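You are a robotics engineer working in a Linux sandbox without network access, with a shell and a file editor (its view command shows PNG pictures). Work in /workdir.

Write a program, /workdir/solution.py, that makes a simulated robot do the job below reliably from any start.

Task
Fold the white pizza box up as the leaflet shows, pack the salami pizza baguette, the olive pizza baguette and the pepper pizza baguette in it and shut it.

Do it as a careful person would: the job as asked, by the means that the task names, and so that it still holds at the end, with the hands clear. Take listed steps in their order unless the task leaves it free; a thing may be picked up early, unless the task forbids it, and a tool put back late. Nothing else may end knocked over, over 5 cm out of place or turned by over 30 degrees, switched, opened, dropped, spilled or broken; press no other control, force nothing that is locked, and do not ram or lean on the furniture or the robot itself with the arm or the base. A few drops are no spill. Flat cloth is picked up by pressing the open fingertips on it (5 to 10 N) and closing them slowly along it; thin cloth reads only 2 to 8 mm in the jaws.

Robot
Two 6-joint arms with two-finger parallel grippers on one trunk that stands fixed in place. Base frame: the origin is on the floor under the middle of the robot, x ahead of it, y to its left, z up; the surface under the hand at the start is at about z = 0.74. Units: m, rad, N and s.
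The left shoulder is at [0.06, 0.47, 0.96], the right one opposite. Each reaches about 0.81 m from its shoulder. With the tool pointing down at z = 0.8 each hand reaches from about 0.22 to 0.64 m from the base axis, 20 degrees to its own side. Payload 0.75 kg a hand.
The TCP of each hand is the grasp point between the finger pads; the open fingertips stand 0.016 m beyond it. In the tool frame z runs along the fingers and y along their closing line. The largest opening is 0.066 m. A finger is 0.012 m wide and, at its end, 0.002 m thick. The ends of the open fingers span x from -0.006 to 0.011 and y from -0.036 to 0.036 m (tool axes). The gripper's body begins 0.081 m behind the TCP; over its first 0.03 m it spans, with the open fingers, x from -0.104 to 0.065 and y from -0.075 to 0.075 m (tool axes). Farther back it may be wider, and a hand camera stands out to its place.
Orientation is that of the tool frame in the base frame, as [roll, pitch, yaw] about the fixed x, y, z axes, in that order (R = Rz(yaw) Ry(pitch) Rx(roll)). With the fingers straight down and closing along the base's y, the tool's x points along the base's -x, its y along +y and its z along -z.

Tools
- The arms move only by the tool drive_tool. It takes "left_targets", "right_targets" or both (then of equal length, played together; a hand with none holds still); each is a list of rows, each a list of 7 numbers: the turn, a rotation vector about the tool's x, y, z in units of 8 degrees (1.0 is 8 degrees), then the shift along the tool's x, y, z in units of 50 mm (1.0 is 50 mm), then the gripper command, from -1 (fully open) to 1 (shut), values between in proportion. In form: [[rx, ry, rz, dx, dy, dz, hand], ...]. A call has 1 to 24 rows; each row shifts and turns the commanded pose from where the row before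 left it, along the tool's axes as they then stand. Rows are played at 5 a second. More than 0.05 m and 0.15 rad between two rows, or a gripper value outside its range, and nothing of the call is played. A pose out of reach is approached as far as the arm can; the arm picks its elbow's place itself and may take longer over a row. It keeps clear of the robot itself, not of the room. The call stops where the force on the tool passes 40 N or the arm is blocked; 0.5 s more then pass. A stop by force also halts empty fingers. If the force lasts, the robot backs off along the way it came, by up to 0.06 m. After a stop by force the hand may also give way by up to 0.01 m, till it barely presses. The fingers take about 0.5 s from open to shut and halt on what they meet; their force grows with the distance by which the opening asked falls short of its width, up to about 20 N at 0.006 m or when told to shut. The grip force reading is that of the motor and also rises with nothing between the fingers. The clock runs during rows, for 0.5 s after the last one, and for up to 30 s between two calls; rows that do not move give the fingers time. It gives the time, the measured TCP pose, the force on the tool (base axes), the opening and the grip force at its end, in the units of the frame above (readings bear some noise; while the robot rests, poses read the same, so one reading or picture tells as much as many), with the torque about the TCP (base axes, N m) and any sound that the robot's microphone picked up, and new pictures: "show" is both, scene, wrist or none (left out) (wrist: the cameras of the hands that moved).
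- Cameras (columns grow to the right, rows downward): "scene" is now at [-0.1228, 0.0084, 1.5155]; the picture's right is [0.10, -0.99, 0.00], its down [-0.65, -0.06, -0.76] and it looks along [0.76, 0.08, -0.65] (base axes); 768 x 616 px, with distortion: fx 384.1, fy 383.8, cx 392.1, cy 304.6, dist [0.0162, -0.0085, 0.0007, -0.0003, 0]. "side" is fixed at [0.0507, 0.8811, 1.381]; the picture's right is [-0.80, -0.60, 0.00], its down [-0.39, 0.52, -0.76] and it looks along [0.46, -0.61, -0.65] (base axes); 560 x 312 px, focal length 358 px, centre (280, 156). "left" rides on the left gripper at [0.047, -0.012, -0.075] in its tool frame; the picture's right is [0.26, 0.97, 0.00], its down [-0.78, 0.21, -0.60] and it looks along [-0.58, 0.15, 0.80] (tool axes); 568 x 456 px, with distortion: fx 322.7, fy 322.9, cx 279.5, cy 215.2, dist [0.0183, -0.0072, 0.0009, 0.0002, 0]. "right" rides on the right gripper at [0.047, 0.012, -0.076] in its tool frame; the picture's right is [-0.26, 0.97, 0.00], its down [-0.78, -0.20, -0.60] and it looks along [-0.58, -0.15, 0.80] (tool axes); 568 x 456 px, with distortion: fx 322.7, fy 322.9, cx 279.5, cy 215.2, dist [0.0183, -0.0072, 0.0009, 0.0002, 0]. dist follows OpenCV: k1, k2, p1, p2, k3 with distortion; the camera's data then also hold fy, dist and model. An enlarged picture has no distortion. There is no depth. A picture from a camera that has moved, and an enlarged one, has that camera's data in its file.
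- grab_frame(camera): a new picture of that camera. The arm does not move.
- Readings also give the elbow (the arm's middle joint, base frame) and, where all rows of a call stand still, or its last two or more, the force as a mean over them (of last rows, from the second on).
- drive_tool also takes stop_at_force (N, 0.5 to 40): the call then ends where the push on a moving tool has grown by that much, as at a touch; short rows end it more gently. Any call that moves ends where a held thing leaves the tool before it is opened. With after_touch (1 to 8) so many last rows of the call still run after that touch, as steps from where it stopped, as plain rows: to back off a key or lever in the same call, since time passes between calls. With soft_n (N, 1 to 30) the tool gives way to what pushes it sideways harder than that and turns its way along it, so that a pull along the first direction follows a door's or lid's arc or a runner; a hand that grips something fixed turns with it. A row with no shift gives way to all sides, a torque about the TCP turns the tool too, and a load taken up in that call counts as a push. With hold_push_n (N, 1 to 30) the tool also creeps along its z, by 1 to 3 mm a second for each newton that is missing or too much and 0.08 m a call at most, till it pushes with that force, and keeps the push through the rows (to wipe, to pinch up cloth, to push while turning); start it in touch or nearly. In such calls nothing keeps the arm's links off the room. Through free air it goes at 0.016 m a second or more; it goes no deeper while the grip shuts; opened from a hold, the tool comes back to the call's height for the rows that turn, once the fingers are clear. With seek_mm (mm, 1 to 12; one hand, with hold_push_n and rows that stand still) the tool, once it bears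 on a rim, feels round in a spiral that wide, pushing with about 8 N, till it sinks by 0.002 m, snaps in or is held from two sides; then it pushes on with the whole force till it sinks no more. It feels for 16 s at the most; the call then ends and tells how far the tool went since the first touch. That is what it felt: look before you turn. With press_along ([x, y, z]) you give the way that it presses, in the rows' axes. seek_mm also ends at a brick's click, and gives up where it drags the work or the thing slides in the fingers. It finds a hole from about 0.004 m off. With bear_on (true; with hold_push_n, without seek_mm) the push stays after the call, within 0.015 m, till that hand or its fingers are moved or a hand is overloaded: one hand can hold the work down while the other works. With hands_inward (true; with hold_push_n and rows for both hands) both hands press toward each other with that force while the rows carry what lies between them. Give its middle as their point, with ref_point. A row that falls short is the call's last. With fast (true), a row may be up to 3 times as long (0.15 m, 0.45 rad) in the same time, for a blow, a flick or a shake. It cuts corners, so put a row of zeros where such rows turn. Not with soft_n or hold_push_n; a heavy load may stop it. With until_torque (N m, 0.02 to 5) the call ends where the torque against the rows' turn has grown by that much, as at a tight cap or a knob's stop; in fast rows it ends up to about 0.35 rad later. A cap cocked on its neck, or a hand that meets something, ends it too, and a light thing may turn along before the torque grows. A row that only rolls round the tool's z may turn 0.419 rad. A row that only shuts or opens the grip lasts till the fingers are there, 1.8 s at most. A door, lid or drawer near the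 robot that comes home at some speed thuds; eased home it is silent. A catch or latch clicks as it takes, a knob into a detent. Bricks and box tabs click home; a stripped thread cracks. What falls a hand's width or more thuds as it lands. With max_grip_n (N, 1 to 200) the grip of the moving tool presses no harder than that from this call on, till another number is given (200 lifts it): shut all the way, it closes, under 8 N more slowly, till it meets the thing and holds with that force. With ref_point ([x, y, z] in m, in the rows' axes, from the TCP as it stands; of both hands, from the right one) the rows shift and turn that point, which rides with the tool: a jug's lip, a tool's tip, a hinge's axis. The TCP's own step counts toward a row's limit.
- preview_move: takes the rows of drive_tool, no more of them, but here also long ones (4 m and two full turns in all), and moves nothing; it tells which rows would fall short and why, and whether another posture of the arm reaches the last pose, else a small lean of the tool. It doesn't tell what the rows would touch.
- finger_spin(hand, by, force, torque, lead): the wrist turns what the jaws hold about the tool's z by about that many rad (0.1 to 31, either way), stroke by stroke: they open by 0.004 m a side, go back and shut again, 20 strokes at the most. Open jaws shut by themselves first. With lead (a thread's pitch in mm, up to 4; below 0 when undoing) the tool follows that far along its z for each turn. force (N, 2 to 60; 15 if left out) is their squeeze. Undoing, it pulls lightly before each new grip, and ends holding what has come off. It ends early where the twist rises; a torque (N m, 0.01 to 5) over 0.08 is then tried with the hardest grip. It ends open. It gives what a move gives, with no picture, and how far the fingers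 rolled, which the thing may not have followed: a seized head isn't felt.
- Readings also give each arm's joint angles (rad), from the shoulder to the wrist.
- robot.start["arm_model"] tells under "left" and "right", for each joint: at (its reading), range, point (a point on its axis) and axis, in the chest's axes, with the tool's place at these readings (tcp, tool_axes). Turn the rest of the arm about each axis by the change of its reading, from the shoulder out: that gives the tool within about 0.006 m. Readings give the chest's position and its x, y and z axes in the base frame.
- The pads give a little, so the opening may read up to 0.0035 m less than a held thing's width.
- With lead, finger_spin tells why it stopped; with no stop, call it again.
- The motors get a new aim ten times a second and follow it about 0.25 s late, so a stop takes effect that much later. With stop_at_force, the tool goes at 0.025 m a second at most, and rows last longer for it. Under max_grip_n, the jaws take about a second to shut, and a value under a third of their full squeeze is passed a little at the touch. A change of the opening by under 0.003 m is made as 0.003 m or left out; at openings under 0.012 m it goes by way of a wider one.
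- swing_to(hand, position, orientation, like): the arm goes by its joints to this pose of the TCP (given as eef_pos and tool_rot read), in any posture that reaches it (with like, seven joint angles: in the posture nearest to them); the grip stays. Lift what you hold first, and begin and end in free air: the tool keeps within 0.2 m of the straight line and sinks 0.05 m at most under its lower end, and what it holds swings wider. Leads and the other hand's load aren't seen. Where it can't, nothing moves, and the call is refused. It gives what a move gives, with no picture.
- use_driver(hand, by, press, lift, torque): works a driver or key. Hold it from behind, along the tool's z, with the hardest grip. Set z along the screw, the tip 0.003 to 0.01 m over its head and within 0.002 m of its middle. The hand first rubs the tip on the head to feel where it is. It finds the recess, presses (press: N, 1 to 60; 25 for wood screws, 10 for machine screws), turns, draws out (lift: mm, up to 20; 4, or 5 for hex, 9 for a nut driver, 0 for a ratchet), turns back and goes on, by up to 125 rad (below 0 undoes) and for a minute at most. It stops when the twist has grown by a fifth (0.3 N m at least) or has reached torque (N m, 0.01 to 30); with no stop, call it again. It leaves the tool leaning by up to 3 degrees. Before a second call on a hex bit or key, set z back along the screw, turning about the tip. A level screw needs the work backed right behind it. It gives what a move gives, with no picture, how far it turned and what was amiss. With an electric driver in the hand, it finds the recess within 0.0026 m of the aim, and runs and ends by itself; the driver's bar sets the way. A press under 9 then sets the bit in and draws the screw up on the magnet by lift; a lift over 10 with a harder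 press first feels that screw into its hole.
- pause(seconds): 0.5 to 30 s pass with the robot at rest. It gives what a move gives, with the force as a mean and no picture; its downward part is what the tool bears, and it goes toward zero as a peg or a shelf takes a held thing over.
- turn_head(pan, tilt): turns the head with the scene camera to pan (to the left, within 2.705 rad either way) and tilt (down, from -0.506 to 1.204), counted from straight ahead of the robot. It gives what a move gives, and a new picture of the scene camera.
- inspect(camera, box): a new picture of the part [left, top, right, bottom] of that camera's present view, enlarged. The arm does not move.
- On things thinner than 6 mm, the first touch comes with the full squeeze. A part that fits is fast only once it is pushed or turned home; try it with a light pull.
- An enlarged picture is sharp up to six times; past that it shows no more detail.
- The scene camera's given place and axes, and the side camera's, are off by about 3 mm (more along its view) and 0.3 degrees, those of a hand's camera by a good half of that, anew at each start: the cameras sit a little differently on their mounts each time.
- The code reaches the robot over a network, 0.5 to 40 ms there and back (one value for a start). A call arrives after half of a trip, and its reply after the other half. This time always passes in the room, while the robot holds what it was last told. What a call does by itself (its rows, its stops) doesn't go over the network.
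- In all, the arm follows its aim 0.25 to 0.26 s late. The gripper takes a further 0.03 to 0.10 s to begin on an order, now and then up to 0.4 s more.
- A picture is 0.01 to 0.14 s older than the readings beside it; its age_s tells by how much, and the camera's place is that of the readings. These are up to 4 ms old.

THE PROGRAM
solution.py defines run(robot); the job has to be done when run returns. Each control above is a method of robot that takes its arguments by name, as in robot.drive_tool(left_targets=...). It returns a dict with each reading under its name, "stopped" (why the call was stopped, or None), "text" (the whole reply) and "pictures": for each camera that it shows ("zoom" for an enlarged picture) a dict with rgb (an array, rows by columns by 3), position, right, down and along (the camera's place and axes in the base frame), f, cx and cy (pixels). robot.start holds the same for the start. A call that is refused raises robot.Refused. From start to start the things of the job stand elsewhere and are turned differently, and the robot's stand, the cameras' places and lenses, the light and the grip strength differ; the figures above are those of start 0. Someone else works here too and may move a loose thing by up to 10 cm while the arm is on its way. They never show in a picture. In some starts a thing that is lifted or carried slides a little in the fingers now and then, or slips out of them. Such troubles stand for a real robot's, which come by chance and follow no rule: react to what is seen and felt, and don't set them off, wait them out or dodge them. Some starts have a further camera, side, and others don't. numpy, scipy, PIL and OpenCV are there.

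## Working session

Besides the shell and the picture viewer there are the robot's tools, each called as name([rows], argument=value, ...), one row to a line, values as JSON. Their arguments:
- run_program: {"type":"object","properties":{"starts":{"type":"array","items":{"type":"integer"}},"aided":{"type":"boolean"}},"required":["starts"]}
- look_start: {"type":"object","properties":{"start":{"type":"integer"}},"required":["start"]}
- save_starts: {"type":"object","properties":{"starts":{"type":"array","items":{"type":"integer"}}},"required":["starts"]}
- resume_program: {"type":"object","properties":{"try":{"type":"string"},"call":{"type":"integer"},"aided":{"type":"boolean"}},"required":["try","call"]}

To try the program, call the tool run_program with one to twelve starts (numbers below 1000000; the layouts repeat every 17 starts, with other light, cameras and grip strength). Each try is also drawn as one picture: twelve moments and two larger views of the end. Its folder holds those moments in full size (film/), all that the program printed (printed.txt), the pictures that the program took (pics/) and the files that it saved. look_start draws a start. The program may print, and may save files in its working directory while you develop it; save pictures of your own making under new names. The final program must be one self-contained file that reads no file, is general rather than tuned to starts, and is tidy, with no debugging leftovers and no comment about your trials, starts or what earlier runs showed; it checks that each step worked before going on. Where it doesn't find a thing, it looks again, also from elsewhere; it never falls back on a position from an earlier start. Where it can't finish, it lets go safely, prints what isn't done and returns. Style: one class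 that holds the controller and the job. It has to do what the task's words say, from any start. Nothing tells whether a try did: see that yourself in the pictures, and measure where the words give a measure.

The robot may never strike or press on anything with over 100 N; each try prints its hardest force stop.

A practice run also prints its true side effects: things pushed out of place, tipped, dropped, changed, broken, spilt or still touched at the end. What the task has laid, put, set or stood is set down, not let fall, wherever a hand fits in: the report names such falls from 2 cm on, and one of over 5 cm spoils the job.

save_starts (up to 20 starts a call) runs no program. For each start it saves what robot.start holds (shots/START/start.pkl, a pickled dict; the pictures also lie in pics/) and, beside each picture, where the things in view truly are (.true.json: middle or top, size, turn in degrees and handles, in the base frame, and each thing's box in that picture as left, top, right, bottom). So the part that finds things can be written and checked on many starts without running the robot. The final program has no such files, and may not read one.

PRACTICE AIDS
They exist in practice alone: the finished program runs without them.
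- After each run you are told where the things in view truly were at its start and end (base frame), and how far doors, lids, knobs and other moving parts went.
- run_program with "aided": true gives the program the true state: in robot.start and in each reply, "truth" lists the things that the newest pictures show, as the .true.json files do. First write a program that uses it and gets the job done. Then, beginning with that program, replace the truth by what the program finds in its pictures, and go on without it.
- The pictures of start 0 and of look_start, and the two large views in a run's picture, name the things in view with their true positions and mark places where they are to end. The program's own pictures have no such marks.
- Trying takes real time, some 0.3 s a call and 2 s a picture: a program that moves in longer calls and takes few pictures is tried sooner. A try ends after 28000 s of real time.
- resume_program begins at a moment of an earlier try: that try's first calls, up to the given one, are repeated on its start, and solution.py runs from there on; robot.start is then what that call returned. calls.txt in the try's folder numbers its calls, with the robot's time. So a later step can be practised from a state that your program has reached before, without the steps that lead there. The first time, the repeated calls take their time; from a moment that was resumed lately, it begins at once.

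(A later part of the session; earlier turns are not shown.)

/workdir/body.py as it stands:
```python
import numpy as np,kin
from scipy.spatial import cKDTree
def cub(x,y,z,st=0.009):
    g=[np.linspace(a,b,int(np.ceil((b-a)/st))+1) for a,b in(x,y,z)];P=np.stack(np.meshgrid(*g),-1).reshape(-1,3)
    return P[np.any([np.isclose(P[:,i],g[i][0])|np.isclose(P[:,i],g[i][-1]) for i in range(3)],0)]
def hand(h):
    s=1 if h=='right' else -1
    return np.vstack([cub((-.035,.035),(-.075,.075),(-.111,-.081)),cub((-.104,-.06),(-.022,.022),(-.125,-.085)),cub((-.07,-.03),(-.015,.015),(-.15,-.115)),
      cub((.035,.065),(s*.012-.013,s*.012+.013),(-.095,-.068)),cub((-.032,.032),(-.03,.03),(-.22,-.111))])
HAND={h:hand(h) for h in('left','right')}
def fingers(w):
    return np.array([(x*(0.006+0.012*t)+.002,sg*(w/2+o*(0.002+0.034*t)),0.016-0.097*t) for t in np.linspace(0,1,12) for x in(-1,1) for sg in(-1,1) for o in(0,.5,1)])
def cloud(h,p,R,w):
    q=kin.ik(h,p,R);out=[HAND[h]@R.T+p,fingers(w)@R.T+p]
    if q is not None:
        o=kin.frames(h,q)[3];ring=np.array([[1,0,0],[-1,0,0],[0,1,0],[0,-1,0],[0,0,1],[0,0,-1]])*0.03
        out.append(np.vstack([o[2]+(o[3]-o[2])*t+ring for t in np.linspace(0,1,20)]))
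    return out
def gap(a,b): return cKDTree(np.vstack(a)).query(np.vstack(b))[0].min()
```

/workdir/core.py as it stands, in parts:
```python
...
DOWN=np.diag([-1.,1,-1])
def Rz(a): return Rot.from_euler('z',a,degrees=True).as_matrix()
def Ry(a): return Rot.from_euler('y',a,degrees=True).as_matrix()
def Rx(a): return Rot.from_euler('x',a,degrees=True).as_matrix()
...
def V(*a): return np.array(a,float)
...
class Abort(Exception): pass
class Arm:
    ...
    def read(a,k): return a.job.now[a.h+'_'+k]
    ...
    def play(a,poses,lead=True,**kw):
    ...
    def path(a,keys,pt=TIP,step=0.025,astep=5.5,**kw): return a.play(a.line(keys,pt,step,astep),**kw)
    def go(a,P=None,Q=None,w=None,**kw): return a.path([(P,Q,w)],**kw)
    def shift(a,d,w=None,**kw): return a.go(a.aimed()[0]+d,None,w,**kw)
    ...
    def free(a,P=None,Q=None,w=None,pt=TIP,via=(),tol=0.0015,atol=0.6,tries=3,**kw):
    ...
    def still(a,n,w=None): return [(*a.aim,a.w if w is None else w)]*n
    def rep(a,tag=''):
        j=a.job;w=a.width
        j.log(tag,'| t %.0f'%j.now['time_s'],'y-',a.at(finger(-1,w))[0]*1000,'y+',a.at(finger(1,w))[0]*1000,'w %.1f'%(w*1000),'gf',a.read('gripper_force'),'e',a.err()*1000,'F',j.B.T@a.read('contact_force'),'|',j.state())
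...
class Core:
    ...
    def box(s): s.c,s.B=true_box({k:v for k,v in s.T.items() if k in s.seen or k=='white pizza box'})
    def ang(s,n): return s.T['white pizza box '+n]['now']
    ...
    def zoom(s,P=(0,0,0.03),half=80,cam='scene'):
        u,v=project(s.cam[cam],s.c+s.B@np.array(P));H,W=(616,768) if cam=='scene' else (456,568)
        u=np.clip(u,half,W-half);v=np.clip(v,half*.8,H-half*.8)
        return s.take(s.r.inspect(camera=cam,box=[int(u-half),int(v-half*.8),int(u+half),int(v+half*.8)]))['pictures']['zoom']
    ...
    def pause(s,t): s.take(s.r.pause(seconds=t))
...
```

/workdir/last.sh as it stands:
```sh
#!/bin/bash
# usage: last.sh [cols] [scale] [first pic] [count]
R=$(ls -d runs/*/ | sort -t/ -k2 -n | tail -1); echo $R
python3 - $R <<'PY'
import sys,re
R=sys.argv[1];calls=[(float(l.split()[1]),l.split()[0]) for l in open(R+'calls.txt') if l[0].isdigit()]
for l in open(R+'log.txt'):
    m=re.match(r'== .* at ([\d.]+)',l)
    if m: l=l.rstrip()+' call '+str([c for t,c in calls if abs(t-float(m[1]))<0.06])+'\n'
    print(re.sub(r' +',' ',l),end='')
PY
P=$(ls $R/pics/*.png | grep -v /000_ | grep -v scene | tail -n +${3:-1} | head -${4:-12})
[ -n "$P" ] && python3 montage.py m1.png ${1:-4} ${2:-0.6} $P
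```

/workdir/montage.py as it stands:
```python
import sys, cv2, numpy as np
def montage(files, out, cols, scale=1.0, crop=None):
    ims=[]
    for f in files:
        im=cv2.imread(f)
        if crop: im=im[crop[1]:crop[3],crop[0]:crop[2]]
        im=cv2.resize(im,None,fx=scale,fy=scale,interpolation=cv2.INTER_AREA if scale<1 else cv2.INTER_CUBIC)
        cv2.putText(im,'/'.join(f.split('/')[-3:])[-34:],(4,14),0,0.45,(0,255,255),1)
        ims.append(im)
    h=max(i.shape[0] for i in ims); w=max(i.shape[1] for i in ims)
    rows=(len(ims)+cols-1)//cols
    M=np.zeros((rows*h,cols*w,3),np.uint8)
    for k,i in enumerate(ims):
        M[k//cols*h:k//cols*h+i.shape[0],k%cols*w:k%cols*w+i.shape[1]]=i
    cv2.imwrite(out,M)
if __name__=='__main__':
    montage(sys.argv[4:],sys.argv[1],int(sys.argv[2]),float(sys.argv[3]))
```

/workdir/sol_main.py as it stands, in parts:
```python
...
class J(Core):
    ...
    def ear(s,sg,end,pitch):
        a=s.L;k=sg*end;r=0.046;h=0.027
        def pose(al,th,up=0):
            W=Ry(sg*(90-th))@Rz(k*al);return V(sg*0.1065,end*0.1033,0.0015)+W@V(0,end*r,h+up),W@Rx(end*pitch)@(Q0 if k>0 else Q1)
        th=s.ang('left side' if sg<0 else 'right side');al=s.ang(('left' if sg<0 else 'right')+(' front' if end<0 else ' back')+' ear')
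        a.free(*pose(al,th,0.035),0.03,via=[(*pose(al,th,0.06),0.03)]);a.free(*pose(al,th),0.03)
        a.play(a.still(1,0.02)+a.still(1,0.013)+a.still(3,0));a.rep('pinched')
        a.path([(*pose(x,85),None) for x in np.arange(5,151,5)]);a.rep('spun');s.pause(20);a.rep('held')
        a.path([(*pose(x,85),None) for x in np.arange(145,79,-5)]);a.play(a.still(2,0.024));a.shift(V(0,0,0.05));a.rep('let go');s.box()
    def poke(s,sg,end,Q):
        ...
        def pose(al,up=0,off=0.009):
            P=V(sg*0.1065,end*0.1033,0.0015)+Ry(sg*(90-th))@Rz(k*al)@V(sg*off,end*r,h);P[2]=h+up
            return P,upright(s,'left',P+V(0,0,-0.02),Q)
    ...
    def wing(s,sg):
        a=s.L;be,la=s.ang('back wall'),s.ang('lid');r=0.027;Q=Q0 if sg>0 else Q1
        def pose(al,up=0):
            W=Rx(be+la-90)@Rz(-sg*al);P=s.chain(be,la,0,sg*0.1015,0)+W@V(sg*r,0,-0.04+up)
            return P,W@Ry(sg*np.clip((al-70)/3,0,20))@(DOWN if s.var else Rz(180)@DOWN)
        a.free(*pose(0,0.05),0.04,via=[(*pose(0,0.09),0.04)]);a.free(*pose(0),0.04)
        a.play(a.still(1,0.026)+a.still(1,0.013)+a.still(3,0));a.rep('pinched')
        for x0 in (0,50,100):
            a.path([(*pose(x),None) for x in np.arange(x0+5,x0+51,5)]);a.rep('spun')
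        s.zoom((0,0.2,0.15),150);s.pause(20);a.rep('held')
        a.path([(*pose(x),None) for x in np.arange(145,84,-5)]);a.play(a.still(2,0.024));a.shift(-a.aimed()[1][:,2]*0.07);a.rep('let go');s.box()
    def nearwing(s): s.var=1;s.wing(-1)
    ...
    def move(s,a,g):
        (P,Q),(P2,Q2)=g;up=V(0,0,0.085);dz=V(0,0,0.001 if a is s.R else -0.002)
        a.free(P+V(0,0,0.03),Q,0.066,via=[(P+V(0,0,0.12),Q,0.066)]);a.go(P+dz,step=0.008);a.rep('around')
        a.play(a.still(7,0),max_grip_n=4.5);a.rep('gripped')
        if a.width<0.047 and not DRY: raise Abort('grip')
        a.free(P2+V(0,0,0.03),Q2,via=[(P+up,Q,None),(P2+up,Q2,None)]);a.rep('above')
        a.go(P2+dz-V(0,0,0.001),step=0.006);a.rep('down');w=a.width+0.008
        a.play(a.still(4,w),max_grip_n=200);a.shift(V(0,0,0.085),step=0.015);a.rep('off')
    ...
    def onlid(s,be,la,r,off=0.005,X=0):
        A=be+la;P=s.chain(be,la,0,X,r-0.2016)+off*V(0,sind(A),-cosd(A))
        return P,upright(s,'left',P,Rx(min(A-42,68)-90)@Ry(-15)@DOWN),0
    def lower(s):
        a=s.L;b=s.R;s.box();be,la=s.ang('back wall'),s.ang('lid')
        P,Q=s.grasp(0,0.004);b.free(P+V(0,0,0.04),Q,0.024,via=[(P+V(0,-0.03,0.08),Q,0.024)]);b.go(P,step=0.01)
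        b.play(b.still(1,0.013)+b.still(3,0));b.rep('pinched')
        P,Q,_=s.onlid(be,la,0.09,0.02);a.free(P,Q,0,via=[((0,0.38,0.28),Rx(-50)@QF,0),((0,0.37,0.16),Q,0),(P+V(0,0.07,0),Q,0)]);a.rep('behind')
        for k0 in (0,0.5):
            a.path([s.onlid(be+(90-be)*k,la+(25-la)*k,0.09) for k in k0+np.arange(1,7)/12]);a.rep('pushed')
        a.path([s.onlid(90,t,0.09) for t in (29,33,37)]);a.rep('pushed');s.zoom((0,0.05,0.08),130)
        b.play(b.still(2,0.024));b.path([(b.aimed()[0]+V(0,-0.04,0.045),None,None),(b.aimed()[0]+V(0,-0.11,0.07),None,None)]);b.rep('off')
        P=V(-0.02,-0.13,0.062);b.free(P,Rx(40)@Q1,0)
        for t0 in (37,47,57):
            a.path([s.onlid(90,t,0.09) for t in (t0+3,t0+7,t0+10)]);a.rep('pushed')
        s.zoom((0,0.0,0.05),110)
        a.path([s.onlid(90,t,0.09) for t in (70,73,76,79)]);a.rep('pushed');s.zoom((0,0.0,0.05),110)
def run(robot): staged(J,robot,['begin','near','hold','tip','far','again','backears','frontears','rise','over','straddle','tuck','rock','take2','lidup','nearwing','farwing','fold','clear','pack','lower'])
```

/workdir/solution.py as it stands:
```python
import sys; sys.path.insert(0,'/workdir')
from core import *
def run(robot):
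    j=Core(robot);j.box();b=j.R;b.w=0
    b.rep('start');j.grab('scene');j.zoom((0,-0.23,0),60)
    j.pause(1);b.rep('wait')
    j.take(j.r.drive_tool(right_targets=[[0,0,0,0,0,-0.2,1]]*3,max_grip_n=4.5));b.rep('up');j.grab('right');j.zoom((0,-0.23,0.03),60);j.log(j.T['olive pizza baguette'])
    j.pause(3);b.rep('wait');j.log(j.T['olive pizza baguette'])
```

```bash
cd /workdir && ./last.sh 3 0.8 | sed -E 's/(LF|RF|FW|WT|IW) [0-9]+ ?//g' | cut -c1-300
```

```text
runs/058_start2/
start | t 749 y- [ 21.9 -241.5 14.6] y+ [ -22.2 -234. 10.3] w 44.9 gf 4.4 e [-0. -0. 0.] F [-4.6 -3.4 4.5] | box -0 -0 1 y5 t0 LS 89 RS 89 LID 14 LW 80 FL 80
wait | t 750 y- [ 22. -241.4 14.5] y+ [ -22. -233.9 10.2] w 44.9 gf 3.8 e [ 0.1 0.1 -0.1] F [-3.8 -3.5 5.4] | box -0 -0 1 y5 t0 LS 89 RS 89 LID 14 LW 80 FL 80
up | t 751 y- [ 11.5 -256.7 18.3] y+ [ -32.4 -249.1 15.3] w 44.7 gf 3.0 e [-10.3 -15.1 4.3] F [ 8.6 5.3 -8.1] | box -0 -0 1 y5 t0 LS 89 RS 89 LID 14 LW 80 FL 80
{'name': 'olive pizza baguette', 'centre': [0.45, -0.112, 0.758], 'size': [0.15, 0.05, 0.02], 'yaw': 85.0, 'tilt': 1, 'foot_top_z': [0.747, 0.769]}
wait | t 755 y- [ 11.1 -257.5 19. ] y+ [ -32.9 -249.8 16. ] w 44.7 gf 3.0 e [-10.8 -15.9 5. ] F [ 7.4 4.3 -6.7] | box -0 -0 1 y5 t0 LS 89 RS 89 LID 14 LW 80 FL 80
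{'name': 'olive pizza baguette', 'centre': [0.45, -0.112, 0.759], 'size': [0.15, 0.05, 0.02], 'yaw': 85.0, 'tilt': 1, 'foot_top_z': [0.747, 0.77]}
```

View /workdir/m1.png

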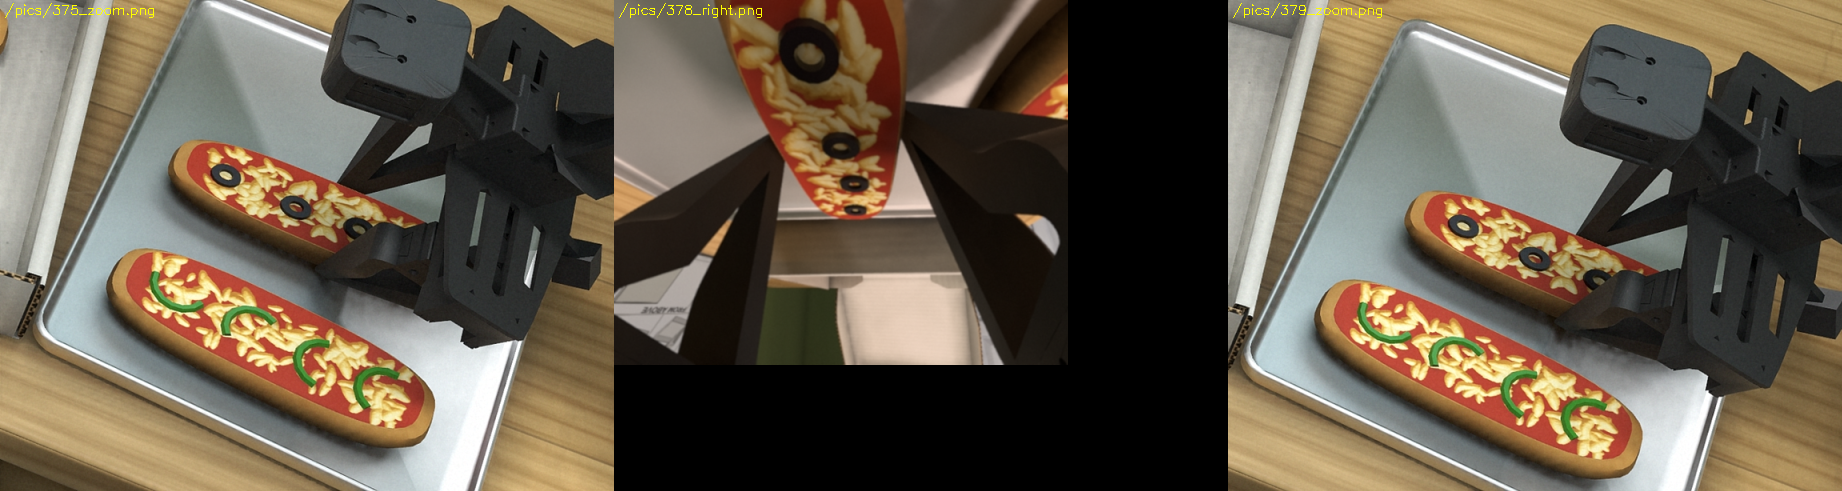

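```bash
cd /workdir && sed 's/a.width<0.047/a.width<0.04/' sol_main.py > solution.py
```

```text
(no output)
```

resume_program(try="055_start2", call=282, aided=true)

```text
start 2: the program ran to its end; ended at 856 s after 92 calls; force stops 0; side effects: pizza carton lid is still touched; picture: runs/059_start2/film.png
truly, at the start (base frame, m): white pizza box middle [0.461, 0.281, 0.741], turned -3.0 degrees; salami pizza baguette middle [0.536, -0.107, 0.754], turned 87.0 degrees; white pizza box inside top [0.461, 0.283, 0.743], turned -3.0 degrees; olive pizza baguette middle [0.456, -0.097, 0.754], turned 85.0 degrees; pepper pizza baguette middle [0.377, -0.086, 0.754], turned 83.0 degrees; white pizza box left side middle [0.33, 0.287, 0.741], turned to 0.0 degrees (shut 90.0, open 0.0); white pizza box front wall middle [0.455, 0.15, 0.741], turned to -0.0 degrees (shut 90.0, open 0.0); white pizza box left front ear middle [0.324, 0.155, 0.741], turned to -0.0 degrees (shut 90.0, open 0.0); white pizza box wall top middle [0.454, 0.122, 0.741], turned to -0.0 degrees (shut 90.0, open 0.0); white pizza box left back ear middle [0.336, 0.418, 0.741], turned to 0.0 degrees (shut 90.0, open 0.0); white pizza box back wall middle [0.467, 0.412, 0.741], turned to 0.0 degrees (shut 90.0, open 0.0); baking tray middle [0.456, -0.097, 0.746], turned 85.0 degrees; white pizza box inner wall middle [0.453, 0.095, 0.741], turned to 0.0 degrees (shut 90.0, open 0.0); white pizza box right side middle [0.592, 0.275, 0.741], turned to 0.0 degrees (shut 90.0, open 0.0); white pizza box right front ear middle [0.586, 0.143, 0.741], turned to -0.0 degrees (shut 90.0, open 0.0); white pizza box right back ear middle [0.598, 0.406, 0.741], turned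 to 0.0 degrees (shut 90.0, open 0.0)
truly, at the end (base frame, m): white pizza box middle [0.445, 0.101, 0.741], turned 1.0 degrees; salami pizza baguette middle [0.513, 0.114, 0.753], turned 93.0 degrees; white pizza box inside top [0.445, 0.103, 0.743], turned 1.0 degrees; olive pizza baguette middle [0.457, 0.115, 0.753], turned 87.0 degrees; pepper pizza baguette middle [0.393, 0.108, 0.753], turned 93.0 degrees; white pizza box lid middle [0.444, 0.139, 0.866], turned to 41.6 degrees (shut 90.0, open 0.0); white pizza box wall top middle [0.447, -0.002, 0.791], turned to 89.5 degrees (shut 90.0, open 0.0); white pizza box front wall middle [0.447, -0.006, 0.766], turned to 89.4 degrees (shut 90.0, open 0.0); white pizza box inner wall middle [0.447, 0.001, 0.767], turned to 89.7 degrees (shut 90.0, open 0.0); white pizza box left front ear middle [0.37, -0.004, 0.767], turned to 89.6 degrees (shut 90.0, open 0.0); white pizza box right lid wing middle [0.548, 0.124, 0.855], turned to 85.2 degrees (shut 90.0, open 0.0); white pizza box lid flap middle [0.446, 0.054, 0.93], turned to 80.0 degrees (shut 90.0, open 0.0); white pizza box left lid wing middle [0.339, 0.12, 0.855], turned to 78.6 degrees (shut 90.0, open 0.0); white pizza box back wall middle [0.443, 0.207, 0.766], turned to 90.6 degrees (shut 90.0, open 0.0); baking tray middle [0.463, -0.11, 0.746], turned 90.0 degrees; white pizza box right back ear middle [0.523, 0.205, 0.766], turned to 92.3 degrees (shut 90.0, open 0.0)
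truly, parts that move: white pizza box left side turns from 90 (shut) to 0 (open) degrees: 0 at the start, 0 to 89.2 on the way, 89.1 at the end; white pizza box front wall turns from 90 (shut) to 0 (open) degrees: -0 at the start, -0 to 89.4 on the way, 89.4 at the end; white pizza box left front ear turns from 90 (shut) to 0 (open) degrees: -0 at the start, -0 to 89.6 on the way, 89.6 at the end; white pizza box wall top turns from 90 (shut) to 0 (open) degrees: -0 at the start, -0 to 89.5 on the way, 89.5 at the end; white pizza box left back ear turns from 90 (shut) to 0 (open) degrees: 0 at the start, 0 to 89.5 on the way, 89.5 at the end; white pizza box back wall turns from 90 (shut) to 0 (open) degrees: 0 at the start, 0 to 90.6 on the way, 90.6 at the end; white pizza box inner wall turns from 90 (shut) to 0 (open) degrees: 0 at the start, 0 to 89.7 on the way, 89.7 at the end; white pizza box right side turns from 90 (shut) to 0 (open) degrees: 0 at the start, 0 to 89.2 on the way, 89.2 at the end
```

```bash
cd /workdir && ./last.sh 2 0.8 | sed -E 's/(LF|RF|FW|WT|IW) [0-9]+ ?//g' | cut -c1-200 | tail -n +15
```

```text
off | t 733 y- [26.9 7.7 89.6] y+ [82.8 7.5 89.4] w 55.9 gf 0.0 e [-0.2 -0.4 0.5] F [-0.6 1.2 -4.4] | box 1 -2 1 y5 t0 LS 89 RS 89 LB 89 RB 89 BW 36 LID 14 RW 85
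salami [55.9 9.7 8. ] [ -0. 100. 0.]
way right 27 0.01
around | t 745 y- [ 27.2 -244.9 16.9] y+ [ -35.5 -233.3 11. ] w 64.1 gf 0.2 e [2.8 0.6 5. ] F [-6.8 -3.5 5.8] | box -0 -0 1 y5 t0 LS 89 RS 89 LID 14 LW 80 FL 80
gripped | t 748 y- [ 20. -242.9 15.3] y+ [ -25. -234.8 10.9] w 45.9 gf 3.4 e [4.4 0.9 4.1] F [-5.1 -1.3 5.1] | box -0 -0 1 y5 t0 LS 89 RS 89 LID 14 LW 80 FL 80
above | t 756 y- [-26. -18.9 34.6] y+ [-68.3 -12.5 30.9] w 43.0 gf 3.4 e [-0.6 -0.8 -4.2] F [ 5.7 5.5 -4.9] | box -0 -0 1 y5 t0 LS 89 RS 89 LB 89 RB 89 BW 36 FL 80
down | t 757 y- [-25. -15.3 15.5] y+ [-67.3 -8.7 11.7] w 43.0 gf 4.7 e [0.3 2.9 6.6] F [ -9.7 -12.7 9.4] | box -0 -0 1 y5 t0 LS 89 RS 89 LB 89 RB 89 BW 36 FL 80
off | t 760 y- [-23.1 -20.3 85.9] y+ [-73.4 -12.7 81.6] w 51.0 gf 0.1 e [-1.7 -1.6 -8.3] F [ 0.4 0.3 -4.9] | box -3 -2 1 y4 t0 LS 89 RS 89 LB 89 RB 89 BW 36 LW 80 FL 80
[-49.7 -4.1 8. ] [0.1 1. 0. ]
way left 0 0
around | t 774 y- [-83.2 -1.4 4.2] y+ [-18.3 -4.7 3.8] w 65.0 gf 0.0 e [-1.1 1.1 -2. ] F [ 1.4 -2.2 2.8] | box -3 -2 1 y4 t0 LS 89 RS 89 LB 89 RB 89 BW 36 LW 80
gripped | t 777 y- [-70.9 -1.4 3.3] y+ [-26.9 -3.5 3.3] w 44.1 gf 3.0 e [ 0.8 1.7 -2.7] F [-1.1 3.7 3.4] | box -4 -2 1 y4 t0 LS 89 RS 89 LB 89 RB 89 BW 36 LW 80
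above | t 782 y- [-21.1 8.2 37.5] y+ [21.3 8.1 37.5] w 42.4 gf 2.3 e [0.1 0.1 0.5] F [-3.2 3.2 -5.1] | box -4 -2 1 y4 t0 LS 89 RS 89 LB 89 RB 89 BW 36 LID 13 RW 85
down | t 784 y- [-20.9 7.1 4.4] y+ [20.5 7.2 4.6] w 41.4 gf 3.0 e [-0.2 -0.8 0.5] F [ 0.2 -1.7 6.7] | box -4 -2 1 y4 t0 LS 89 RS 89 LB 89 RB 89 BW 36 LID 13
off | t 788 y- [-25.6 8.7 86.6] y+ [24.2 8.5 86.7] w 49.8 gf 0.0 e [-0.7 0.6 -2.4] F [-1.3 1.4 -5.1] | box -4 -2 1 y4 t0 LS 89 RS 89 LB 89 RB 89 BW 36 LID 13 RW 85
olive [10.1 11.4 8. ] [10.5 99.5 0. ]
way right 27 0.01
around | t 800 y- [ -42.9 -226.5 16.6] y+ [-107.4 -214.1 10.7] w 65.9 gf 0.2 e [1.5 1.7 4.6] F [-4. -4. 7.6] | box 0 0 1 y4 t0 LS 89 RS 89 LID 13 LW 80 FL 80
gripped | t 804 y- [ -51.1 -224.9 14.2] y+ [ -95.6 -215.8 9.7] w 45.6 gf 3.5 e [3.2 1.7 3. ] F [-0.2 -0.1 6.5] | box 0 0 1 y4 t0 LS 89 RS 89 LID 13 LW 80 FL 80
above | t 810 y- [-29.7 -3.7 36.2] y+ [-74.3 -3.8 32.2] w 44.8 gf 2.8 e [ 2. -1.8 -2.8] F [-0.8 -1.6 -4.9] | box 0 0 1 y4 t0 LS 89 RS 89 LB 89 RB 89 BW 36 LW 80 FL 80
down | t 812 y- [-30.3 -0.2 13.5] y+ [-75.5 -0.5 9.3] w 45.4 gf 4.6 e [1.1 1.7 4.4] F [ -9.9 -14.8 8.6] | box 0 0 1 y4 t0 LS 89 RS 89 LB 89 RB 89 BW 36 LW 80 FL 80
off | t 815 y- [-27.4 -3.2 88.6] y+ [-80.5 -3.5 84.1] w 53.3 gf 0.0 e [ 0. -1.4 -5.6] F [ 0.4 -0. -4.5] | box -4 -1 1 y4 t0 LS 89 RS 89 LB 89 RB 89 BW 36 LW 80 FL 80
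pepper [-52.8 7.3 8. ] [ -1.7 100. 0. ]
== pack done at 819.8 call ['350', '351']
pinched | t 830 y- [-104.6 -38.7 32.9] y+ [-107.5 -38.7 32.9] w 2.9 gf 22.7 e [0.4 1.3 0.9] F [-4.5 -5.4 4.7] | box -2 2 1 y5 t0 LS 89 RS 89 LB 89 RB 89 BW 36 FL 80
behind | t 840 y- [ 0.8 220.4 85.9] y+ [ 0.8 220.4 85.9] w 0.0 gf 18.1 e [ 0.8 -0.3 0.7] F [ 4.9 0.8 -7.8] | box -2 3 1 y5 t0 LS 89 LB 89 BW 36 LID 13 LW 80 RW 85 FL 80
pushed | t 843 y- [ 2.8 151. 136.5] y+ [ 2.8 151. 136.5] w 0.0 gf 18.1 e [2.8 4.5 2.5] F [-0.5 1.3 -4.6] | box -2 3 1 y5 t0 LS 89 RB 89 BW 59 LID 22 LW 80 RW 85 FL 80
pushed | t 846 y- [ 6.1 75.2 143.5] y+ [ 6.1 75.2 143.5] w 0.0 gf 18.1 e [6.1 2.2 8.9] F [-7.6 5.9 -0.2] | box -2 3 1 y5 t0 LS 89 RB 89 BW 84 LID 30 LW 80 RW 85 FL 80
pushed | t 847 y- [ 6.1 58.8 136.9] y+ [ 6.1 58.8 136.9] w 0.0 gf 17.9 e [ 6.1 2.4 11.1] F [-5.8 6. 2.6] | box -2 3 1 y5 t0 LS 89 RB 90 BW 88 LID 34 LW 80 RW 85 FL 80
off | t 850 y- [ -95.2 -149.9 96.5] y+ [-119.1 -150. 96.8] w 23.9 gf 0.0 e [-0.7 0.1 -5.4] F [ 6.1 6.8 -5.6] | box -2 3 1 y5 t0 LB 90 RB 90 BW 89 LID 34 LW 80 RW 85 FL 80
pushed | t 853 y- [ 5.8 46.1 127.7] y+ [ 5.8 46.1 127.7] w 0.0 gf 17.6 e [ 5.8 2.1 11.8] F [-6.5 6.5 2.7] | box -2 3 1 y5 t0 RB 90 BW 90 LID 40 LW 80 RW 85 FL 80
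pushed | t 854 y- [ 11.3 34.2 125.4] y+ [ 11.3 34.2 125.4] w 0.0 gf 18.1 e [11.3 0.5 21.2] F [-7.2 9.4 11.4] | box 1 -7 1 y4 t0 RB 90 BW 90 LID 42 LW 80 RW 85 FL 80
pushed | t 855 y- [ 15.6 24.7 123.3] y+ [ 15.6 24.7 123.3] w 0.0 gf 18.2 e [15.6 -0.9 32.7] F [-7.8 11.7 19.4] | box 5 -18 1 y2 t0 RB 91 BW 91 LID 42 LW 79 RW 85 FL 80
pushed | t 856 y- [ 19.9 14.6 121.1] y+ [ 19.9 14.6 121.1] w 0.0 gf 17.7 e [20. -4.5 48.1] F [-11.6 14.9 29.2] | box 8 -30 1 y1 t0 RB 92 BW 91 LID 42 LW 79 RW 85 FL 80
== lower done at 856.2 call ['373', '374']
```

View /workdir/m1.png

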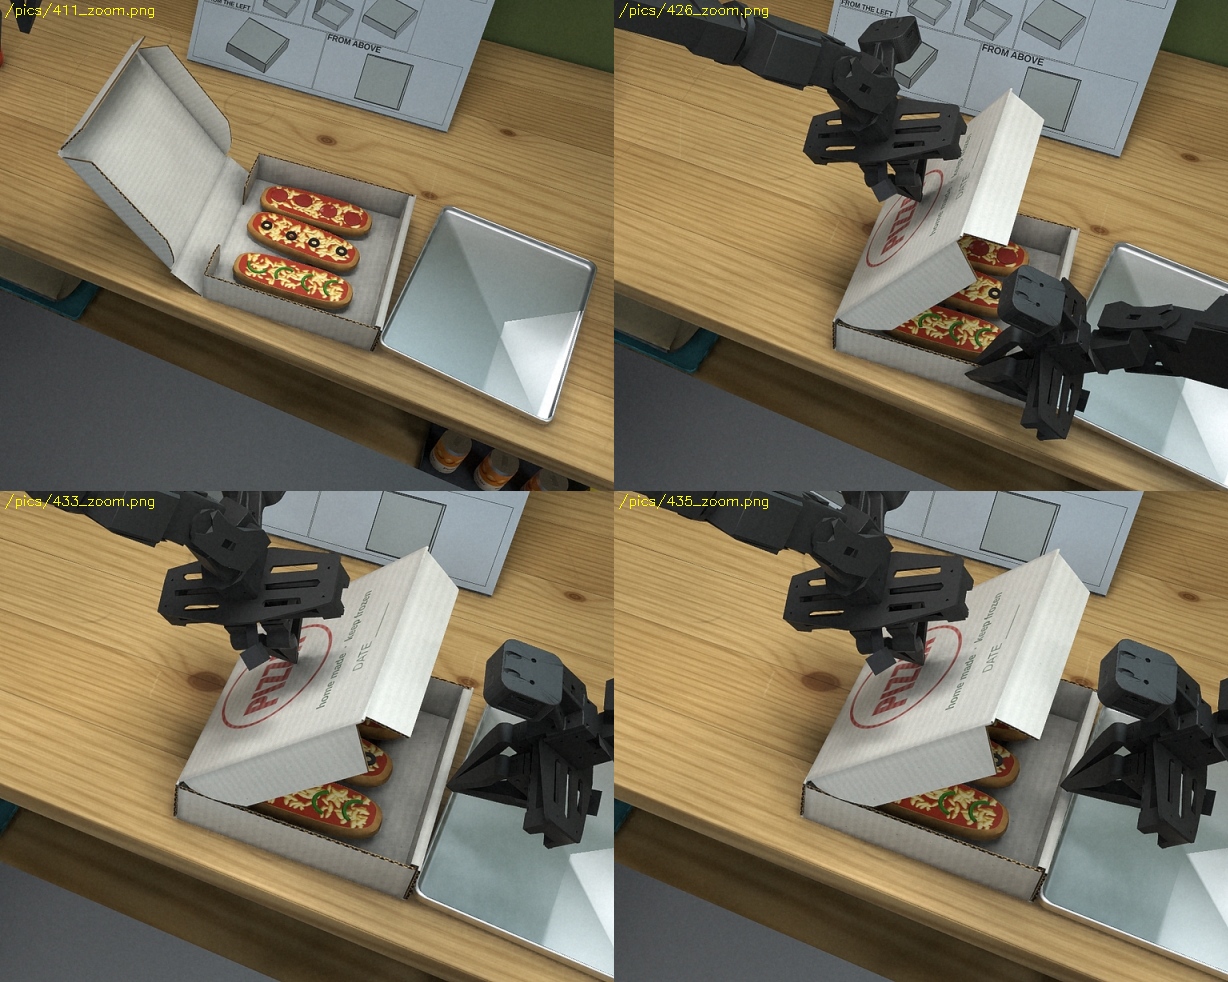

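```bash
cd /workdir
python3 - <<'E'
s=open('solution.py').read()
s=s.replace("return P,W@Ry(sg*np.clip((al-70)/3,0,20))@(DOWN if s.var else Rz(180)@DOWN)","return P,W@Ry(sg*(28 if sg<0 else np.clip(12+al/5,0,28)))@DOWN")
s=s.replace("r=0.027;Q=Q0 if sg>0 else Q1","r=0.024").replace("W@V(sg*r,0,-0.04+up)\n","W@V(sg*(r+0.3*up),0,-0.036+up)\n")
s=s.replace("s.zoom((0,0.2,0.15),150);s.pause(20);a.rep('held')","s.zoom((0,0.2,0.15),150);s.pause(20);s.pause(20);a.rep('held')").replace("np.arange(145,84,-5)]);a.play(a.still(2,0.024));a.shift(-a","np.arange(145,92,-5)]);a.play(a.still(2,0.024));a.shift(-a")
s=s.replace("s.pause(20);a.rep('held')\n        a.path([pose(t) for t in range(145,81,-3)])","s.pause(20);s.pause(20);a.rep('held')\n        a.path([pose(t) for t in range(145,92,-3)])")
i=s.index("        P=V(-0.02,-0.13,0.062)");j=s.index("def run(robot)")
s=s[:i]+'''        b.free((-0.02,-0.114,0.035),Rx(40)@Q1,0,via=[((-0.02,-0.135,0.08),Rx(40)@Q1,0),((-0.02,-0.13,0.04),None,0)])
    def wingsin(s):
        a=s.L;b=s.R
        for t0 in (37,47):
            a.path([s.onlid(90,t,0.09) for t in (t0+3,t0+7,t0+10)]);a.rep('pushed')
        if s.ang('lid')<46 and not DRY: s.zoom((0,0.0,0.05),110);raise Abort('jam')
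        a.path([s.onlid(90,57+k,0.09+0.008*k) for k in range(1,11)]);a.rep('slid')
        b.free((-0.02,-0.125,0.07),via=[((-0.02,-0.125,0.04),None,0)]);s.box()
        a.path([s.onlid(90,t,0.17) for t in (70,73,75,76)]);a.rep('pushed');s.zoom((0,-0.05,0.05),90)
    def shut(s):
        a=s.L;b=s.R
        b.go((-0.02,-0.092,0.07),step=0.005);b.rep('flap');s.zoom((0,-0.05,0.05),90)
        a.path([s.onlid(90,t,0.17) for t in (78,80,82,84)]);a.rep('pushed')
        b.path([((-0.02,-0.125,0.07),None,0),((-0.02,-0.125,0.04),None,0)]);s.zoom((0,-0.05,0.05),90)
        a.path([s.onlid(90,t,0.17) for t in (86,88,90,92,93)]);a.rep('pushed');s.pause(10);s.zoom((0,-0.05,0.05),90)
        for k in range(3): a.shift(V(0,0,0.015));a.rep('lifted')
        s.pause(10);a.rep('left');s.zoom((0,-0.05,0.05),90)
'''+s[j:]
s=s.replace("'lower']","'lower','wingsin','shut']")
open('solution.py','w').write(s)
E
python3 dry.py 052:532.9
```

```text
['nearwing', 'farwing', 'fold', 'clear', 'pack', 'lower', 'wingsin', 'shut']
left [ -41.  -54.   34.  -79.   25. -130.] [ 57.  64. 157.  94. 119. 155.]
right [  30.   -6.   33.   -0.   29. -106.] [ 59.  67. 109.  70.  77.   0.]
fold/hands 17; pack/move/tray -23; lower/tray 23; wingsin/hands 17; shut/hands 1;
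```

```bash
cd /workdir && sed -i "s/Rx(min(A-42,68)-90)/Rx(min(A-42,68-np.clip(A-135,0,25)*0.6)-90)/" solution.py && python3 dry.py 052:532.9
```

```text
['nearwing', 'farwing', 'fold', 'clear', 'pack', 'lower', 'wingsin', 'shut']
left [ -41.  -54.   34.  -79.   13. -130.] [ 57.  64. 157.  94. 119. 155.]
right [  30.   -6.   33.   -0.   29. -106.] [ 59.  67. 109.  70.  77.   0.]
fold/hands 17; pack/move/tray -23; lower/tray 23; shut/hands 12;
```

resume_program(try="052_start2", call=229, aided=true)

```text
start 2: the program ran to its end; ended at 947 s after 158 calls; force stops 0; side effects: baguette olive broken; picture: runs/060_start2/film.png
truly, at the start (base frame, m): white pizza box middle [0.461, 0.281, 0.741], turned -3.0 degrees; salami pizza baguette middle [0.536, -0.107, 0.754], turned 87.0 degrees; white pizza box inside top [0.461, 0.283, 0.743], turned -3.0 degrees; olive pizza baguette middle [0.456, -0.097, 0.754], turned 85.0 degrees; pepper pizza baguette middle [0.377, -0.086, 0.754], turned 83.0 degrees; white pizza box left side middle [0.33, 0.287, 0.741], turned to 0.0 degrees (shut 90.0, open 0.0); white pizza box front wall middle [0.455, 0.15, 0.741], turned to -0.0 degrees (shut 90.0, open 0.0); white pizza box left front ear middle [0.324, 0.155, 0.741], turned to -0.0 degrees (shut 90.0, open 0.0); white pizza box wall top middle [0.454, 0.122, 0.741], turned to -0.0 degrees (shut 90.0, open 0.0); white pizza box left back ear middle [0.336, 0.418, 0.741], turned to 0.0 degrees (shut 90.0, open 0.0); white pizza box back wall middle [0.467, 0.412, 0.741], turned to 0.0 degrees (shut 90.0, open 0.0); baking tray middle [0.456, -0.097, 0.746], turned 85.0 degrees; white pizza box inner wall middle [0.453, 0.095, 0.741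], turned to 0.0 degrees (shut 90.0, open 0.0); white pizza box right side middle [0.592, 0.275, 0.741], turned to 0.0 degrees (shut 90.0, open 0.0); white pizza box right front ear middle [0.586, 0.143, 0.741], turned to -0.0 degrees (shut 90.0, open 0.0); white pizza box right back ear middle [0.598, 0.406, 0.741], turned to 0.0 degrees (shut 90.0, open 0.0)
truly, at the end (base frame, m): white pizza box middle [0.436, 0.134, 0.741], turned 5.0 degrees; salami pizza baguette middle [0.491, 0.148, 0.753], turned 96.0 degrees; white pizza box inside top [0.436, 0.136, 0.743], turned 5.0 degrees; olive pizza baguette middle [0.393, 0.126, 0.751], turned 93.0 degrees; pepper pizza baguette middle [0.379, 0.136, 0.77], turned 99.0 degrees; white pizza box wall top middle [0.446, 0.031, 0.791], turned to 89.4 degrees (shut 90.0, open 0.0); white pizza box front wall middle [0.446, 0.027, 0.766], turned to 89.4 degrees (shut 90.0, open 0.0); white pizza box lid flap middle [0.445, 0.039, 0.773], turned to 87.7 degrees (shut 90.0, open 0.0); white pizza box inner wall middle [0.446, 0.035, 0.767], turned to 89.8 degrees (shut 90.0, open 0.0); white pizza box left front ear middle [0.369, 0.024, 0.766], turned to 89.6 degrees (shut 90.0, open 0.0); white pizza box lid middle [0.435, 0.141, 0.792], turned to 91.9 degrees (shut 90.0, open 0.0); baking tray middle [0.462, -0.096, 0.746], turned 85.0 degrees; white pizza box right lid wing middle [0.538, 0.147, 0.772], turned to 87.7 degrees (shut 90.0, open 0.0); white pizza box right side middle [0.542, 0.144, 0.766], turned to 89.2 degrees (shut 90.0, open 0.0); white pizza box left lid wing middle [0.333, 0.128, 0.772], turned to 87.7 degrees (shut 90.0, open 0.0); white pizza box left side middle [0.33, 0.124, 0.766], turned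 to 89.1 degrees (shut 90.0, open 0.0)
truly, parts that move: white pizza box left side turns from 90 (shut) to 0 (open) degrees: 0 at the start, 0 to 89.2 on the way, 89.1 at the end; white pizza box front wall turns from 90 (shut) to 0 (open) degrees: -0 at the start, -0 to 90.5 on the way, 89.4 at the end; white pizza box left front ear turns from 90 (shut) to 0 (open) degrees: -0 at the start, -0 to 90.8 on the way, 89.6 at the end; white pizza box wall top turns from 90 (shut) to 0 (open) degrees: -0 at the start, -0 to 89.4 on the way, 89.4 at the end; white pizza box left back ear turns from 90 (shut) to 0 (open) degrees: 0 at the start, 0 to 89.5 on the way, 89.4 at the end; white pizza box back wall turns from 90 (shut) to 0 (open) degrees: 0 at the start, -2 to 90.5 on the way, 90.5 at the end; white pizza box inner wall turns from 90 (shut) to 0 (open) degrees: 0 at the start, 0 to 96.9 on the way, 89.8 at the end; white pizza box right side turns from 90 (shut) to 0 (open) degrees: 0 at the start, 0 to 89.2 on the way, 89.2 at the end
```

```bash
cd /workdir && ./last.sh 3 0.7 | grep -vE '^(around|gripped|above|down|off|way)' | sed -E 's/(LF|RF|FW|WT|IW|LS|RS|LB|RB) [0-9]+ ?//g; s/y\+ \[[^]]*\]//' | cut -c1-200
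```

```text
runs/060_start2/
resume (0.06000000000001421, '/workdir/runs/052_start2/state_532.9_0.3656_0.0998.pkl')
pinched | t 542 y- [-124.3 222.7 179.7]  w 2.0 gf 22.9 e [ 1.2 -0.9 0.7] F [ 1.4 -3. -0.3] | box -1 -1 2 y6 t0 BW 40 LID 20
spun | t 544 y- [-115.2 207.3 189.1]  w 2.2 gf 23.2 e [ 0.9 -0.4 1.3] F [-6.2 5. -3.9] | box 0 -1 2 y6 t0 BW 43 LID 19 LW 46
spun | t 547 y- [-95.6 206. 189.5]  w 2.1 gf 23.2 e [ 0.7 2. -0.4] F [-8.8 6.9 -0.5] | box 1 -2 1 y5 t0 BW 41 LID 20 LW 98
spun | t 549 y- [-81. 220.9 181.8]  w 3.5 gf 22.7 e [-1.3 5.6 -1.8] F [-10.6 6.7 0.3] | box 2 -3 1 y5 t0 BW 40 LID 18 LW 141 FL -15
held | t 590 y- [-78.3 220. 182.2]  w 3.8 gf 23.7 e [ 1.4 4.6 -1.4] F [-2.2 4.6 3.4] | box 4 -4 1 y5 t0 BW 42 LID 15 LW 141 FL -12
let go | t 596 y- [-82.2 207.1 258.3]  w 24.1 gf 0.0 e [ 2.4 1.1 -1.5] F [-0. -1. -4.8] | box 2 -3 2 y6 t0 BW 40 LID 20 LW 84 FL -5
== nearwing done at 595.8 call ['245']
pinched | t 608 y- [128.7 226.5 176.4]  w 2.0 gf 22.9 e [ 3.2 -0.9 -0.1] F [-8.6 0.1 0.2] | box -0 0 2 y6 t0 BW 40 LID 20 FL -5
spun | t 610 y- [115.8 210.1 188. ]  w 2.2 gf 22.8 e [-0.3 -1.6 2.3] F [17.8 -5.3 0.8] | box -0 1 2 y6 t0 BW 40 LID 20 RW 47 FL -5
spun | t 612 y- [ 96.1 204.8 189.5]  w 2.2 gf 22.7 e [-0.2 -3.1 1.6] F [11.3 -5.5 1. ] | box 1 -0 2 y5 t0 BW 39 LID 20 RW 97 FL -5
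spun | t 615 y- [ 81.3 219.6 182.7]  w 2.7 gf 22.8 e [1.3 0.8 1.3] F [11.5 -3.5 0.6] | box 4 -2 5 y4 t2 BW 38 LID 18 RW 142 FL -18
held | t 656 y- [ 79.3 219.7 185.9]  w 2.7 gf 23.8 e [-0.7 0.8 4.4] F [ 2.8 -1.6 -2.6] | box 3 -3 7 y4 t3 BW 39 LID 16 RW 143 FL -17
let go | t 662 y- [ 86. 212. 260.9]  w 23.9 gf 0.0 e [1.3 0.5 3.5] F [-2.1 0.2 -5.7] | box 1 -0 2 y5 t0 BW 40 RW 85 FL -7
== farwing done at 661.9 call ['261']
pinched | t 674 y- [ 20.5 265.8 217.3]  w 2.0 gf 23.2 e [0.5 0.6 0.8] F [-0.8 -2. 0.5] | box 0 0 2 y5 t0 BW 39 LID 17 RW 85 FL -6
bent | t 677 y- [ 21.4 250. 220.2]  w 2.2 gf 22.5 e [ 1.4 -3.1 3.4] F [-6.1 4.6 -2.8] | box 0 0 1 y5 t0 BW 35 LID 22 RW 85 FL 45
bent | t 679 y- [ 22. 236.6 210.1]  w 2.0 gf 23.2 e [ 2. -5.5 3.7] F [-7.2 6.9 0.3] | box 0 0 1 y5 t0 LID 23 LW 84 RW 85 FL 96
bent | t 682 y- [ 22.6 235.5 195.2]  w 2.1 gf 22.9 e [ 2.6 -6.8 2.6] F [ 0.5 -1.6 1. ] | box -0 -1 2 y5 t0 LID 22 LW 84 RW 85 FL 141
held | t 723 y- [ 21.4 236.1 193.8]  w 2.1 gf 23.0 e [ 1.4 -6.2 1.3] F [-1. -1.1 2.2] | box 0 0 1 y5 t0 LID 25 LW 84 RW 85 FL 141
let go | t 729 y- [ 3. 191.1 222.4]  w 30.0 gf 0.0 e [ 1.5 -4.7 2.3] F [-5. 8.9 -0.1] | box 0 0 2 y5 t0 LID 20 LW 84 RW 85 FL 85
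== fold done at 729.1 call ['277', '278']
== clear done at 741.4 call ['282']
[-48.4 -6.3 8. ] [0.1 1. 0. ]
salami [56.8 8.1 8. ] [ -0. 100. 0.]
[-47.4 -0.8 8. ] [0. 1. 0.]
olive [-46.4 -0.9 8. ] [ 3.5 99.9 0. ]
pepper [-57.7 7.1 8. ] [-7. 99.8 0. ]
== pack done at 877.6 call ['347', '348']
pinched | t 887 y- [-106. -40.3 32. ]  w 2.9 gf 23.1 e [-0.9 -0.3 0. ] F [-5.7 -6.4 4.5] | box -4 2 1 y6 t0 BW 35 FL 85
behind | t 897 y- [ -0.4 217.7 87.3]  w 0.0 gf 18.1 e [-0.4 -1.3 -0.1] F [ 1.5 0.2 -7.9] | box -3 3 1 y6 t0 BW 35 LID 17 LW 84 RW 85 FL 85
pushed | t 899 y- [ 3.2 147.6 137.4]  w 0.0 gf 18.5 e [3.2 2.5 3.3] F [-1.5 1.3 -5.6] | box -3 3 1 y6 t0 BW 59 LID 24 LW 84 RW 85 FL 85
pushed | t 900 y- [ 1.9 73.8 143. ]  w 0.0 gf 18.0 e [1.9 0.8 8.4] F [-7.5 5.3 -0.6] | box -3 4 1 y6 t0 BW 83 LID 34 LW 84 RW 85 FL 85
pushed | t 902 y- [ 2.8 55.7 135.4]  w 0.0 gf 18.1 e [ 2.8 -0.6 9.6] F [-6.8 6.1 0.4] | box -3 4 1 y6 t0 BW 88 LID 38 LW 84 RW 85 FL 85
== lower done at 909.0 call ['367']
pushed | t 910 y- [ 3.7 43. 126.1]  w 0.0 gf 18.5 e [ 3.8 -1.1 10.2] F [ 3. -0.8 5.7] | box -3 3 1 y6 t0 BW 90 LID 42 LW 84 RW 85 FL 85
pushed | t 911 y- [ 3.9 33.2 115.3]  w 0.0 gf 18.1 e [ 3.9 -0.6 11.2] F [ 0.4 -1.2 4.6] | box -3 3 1 y6 t0 BW 90 LID 50 LW 86 RW 87 FL 85
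slid | t 914 y- [ 3.3 -47.3 132. ]  w 0.0 gf 18.3 e [ 3.3 0.8 10.1] F [-6. 7.2 2.2] | box -2 1 1 y6 t0 LID 63 LW 87 RW 87 FL 84
pushed | t 918 y- [ 4.9 -57.9 109.2]  w 0.0 gf 17.4 e [ 4.9 -0.6 12.3] F [-4.3 4.6 4.4] | box 0 -0 1 y6 t0 LID 71 LW 87 RW 87 FL 84
== wingsin done at 917.5 call ['373', '374']
flap | t 919 y- [-18.8 -93.6 70.2]  w 0.0 gf 18.1 e [ 1.2 -1.6 0.2] F [-11. -9.5 -0.1] | box 0 -0 1 y6 t0 LID 71 LW 87 RW 87 FL 106
pushed | t 921 y- [ 5.6 -61.3 85.3]  w 0.0 gf 18.0 e [ 5.6 0.7 11.7] F [-5. 6.3 5.8] | box 0 1 1 y5 t0 LID 83 LW 88 RW 88 FL 111
pushed | t 924 y- [ 5.7 -63.2 57.3]  w 0.0 gf 18.1 e [ 5.7 0.4 10.3] F [-4.9 6.1 5.1] | box 0 1 1 y5 t0 LID 92 LW 88 RW 88 FL 88
lifted | t 935 y- [ 6.9 -65.2 72.4]  w 0.0 gf 18.4 e [ 7. -1.6 10.4] F [ 4.6 -4.2 -6. ] | box 0 1 1 y5 t0 LID 92 LW 88 RW 88 FL 88
lifted | t 936 y- [ 5.5 -64.1 86.2]  w 0.0 gf 18.0 e [ 5.5 -0.6 9.2] F [ 1.9 -2.7 -5.1] | box 0 1 1 y5 t0 LID 92 LW 88 RW 88 FL 88
lifted | t 936 y- [ 4.2 -62.8 99.1]  w 0.0 gf 17.7 e [4.2 0.7 7.1] F [-1. 1.3 -5.4] | box 0 1 1 y5 t0 LID 92 LW 88 RW 88 FL 88
left | t 947 y- [ 5. -64.7 103.7]  w 0.0 gf 18.2 e [ 5. -1.1 11.6] F [ 2.1 -1.2 -3.5] | box 0 1 1 y5 t0 LID 92 LW 88 RW 88 FL 88
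== shut done at 946.8 call ['386', '387']
```

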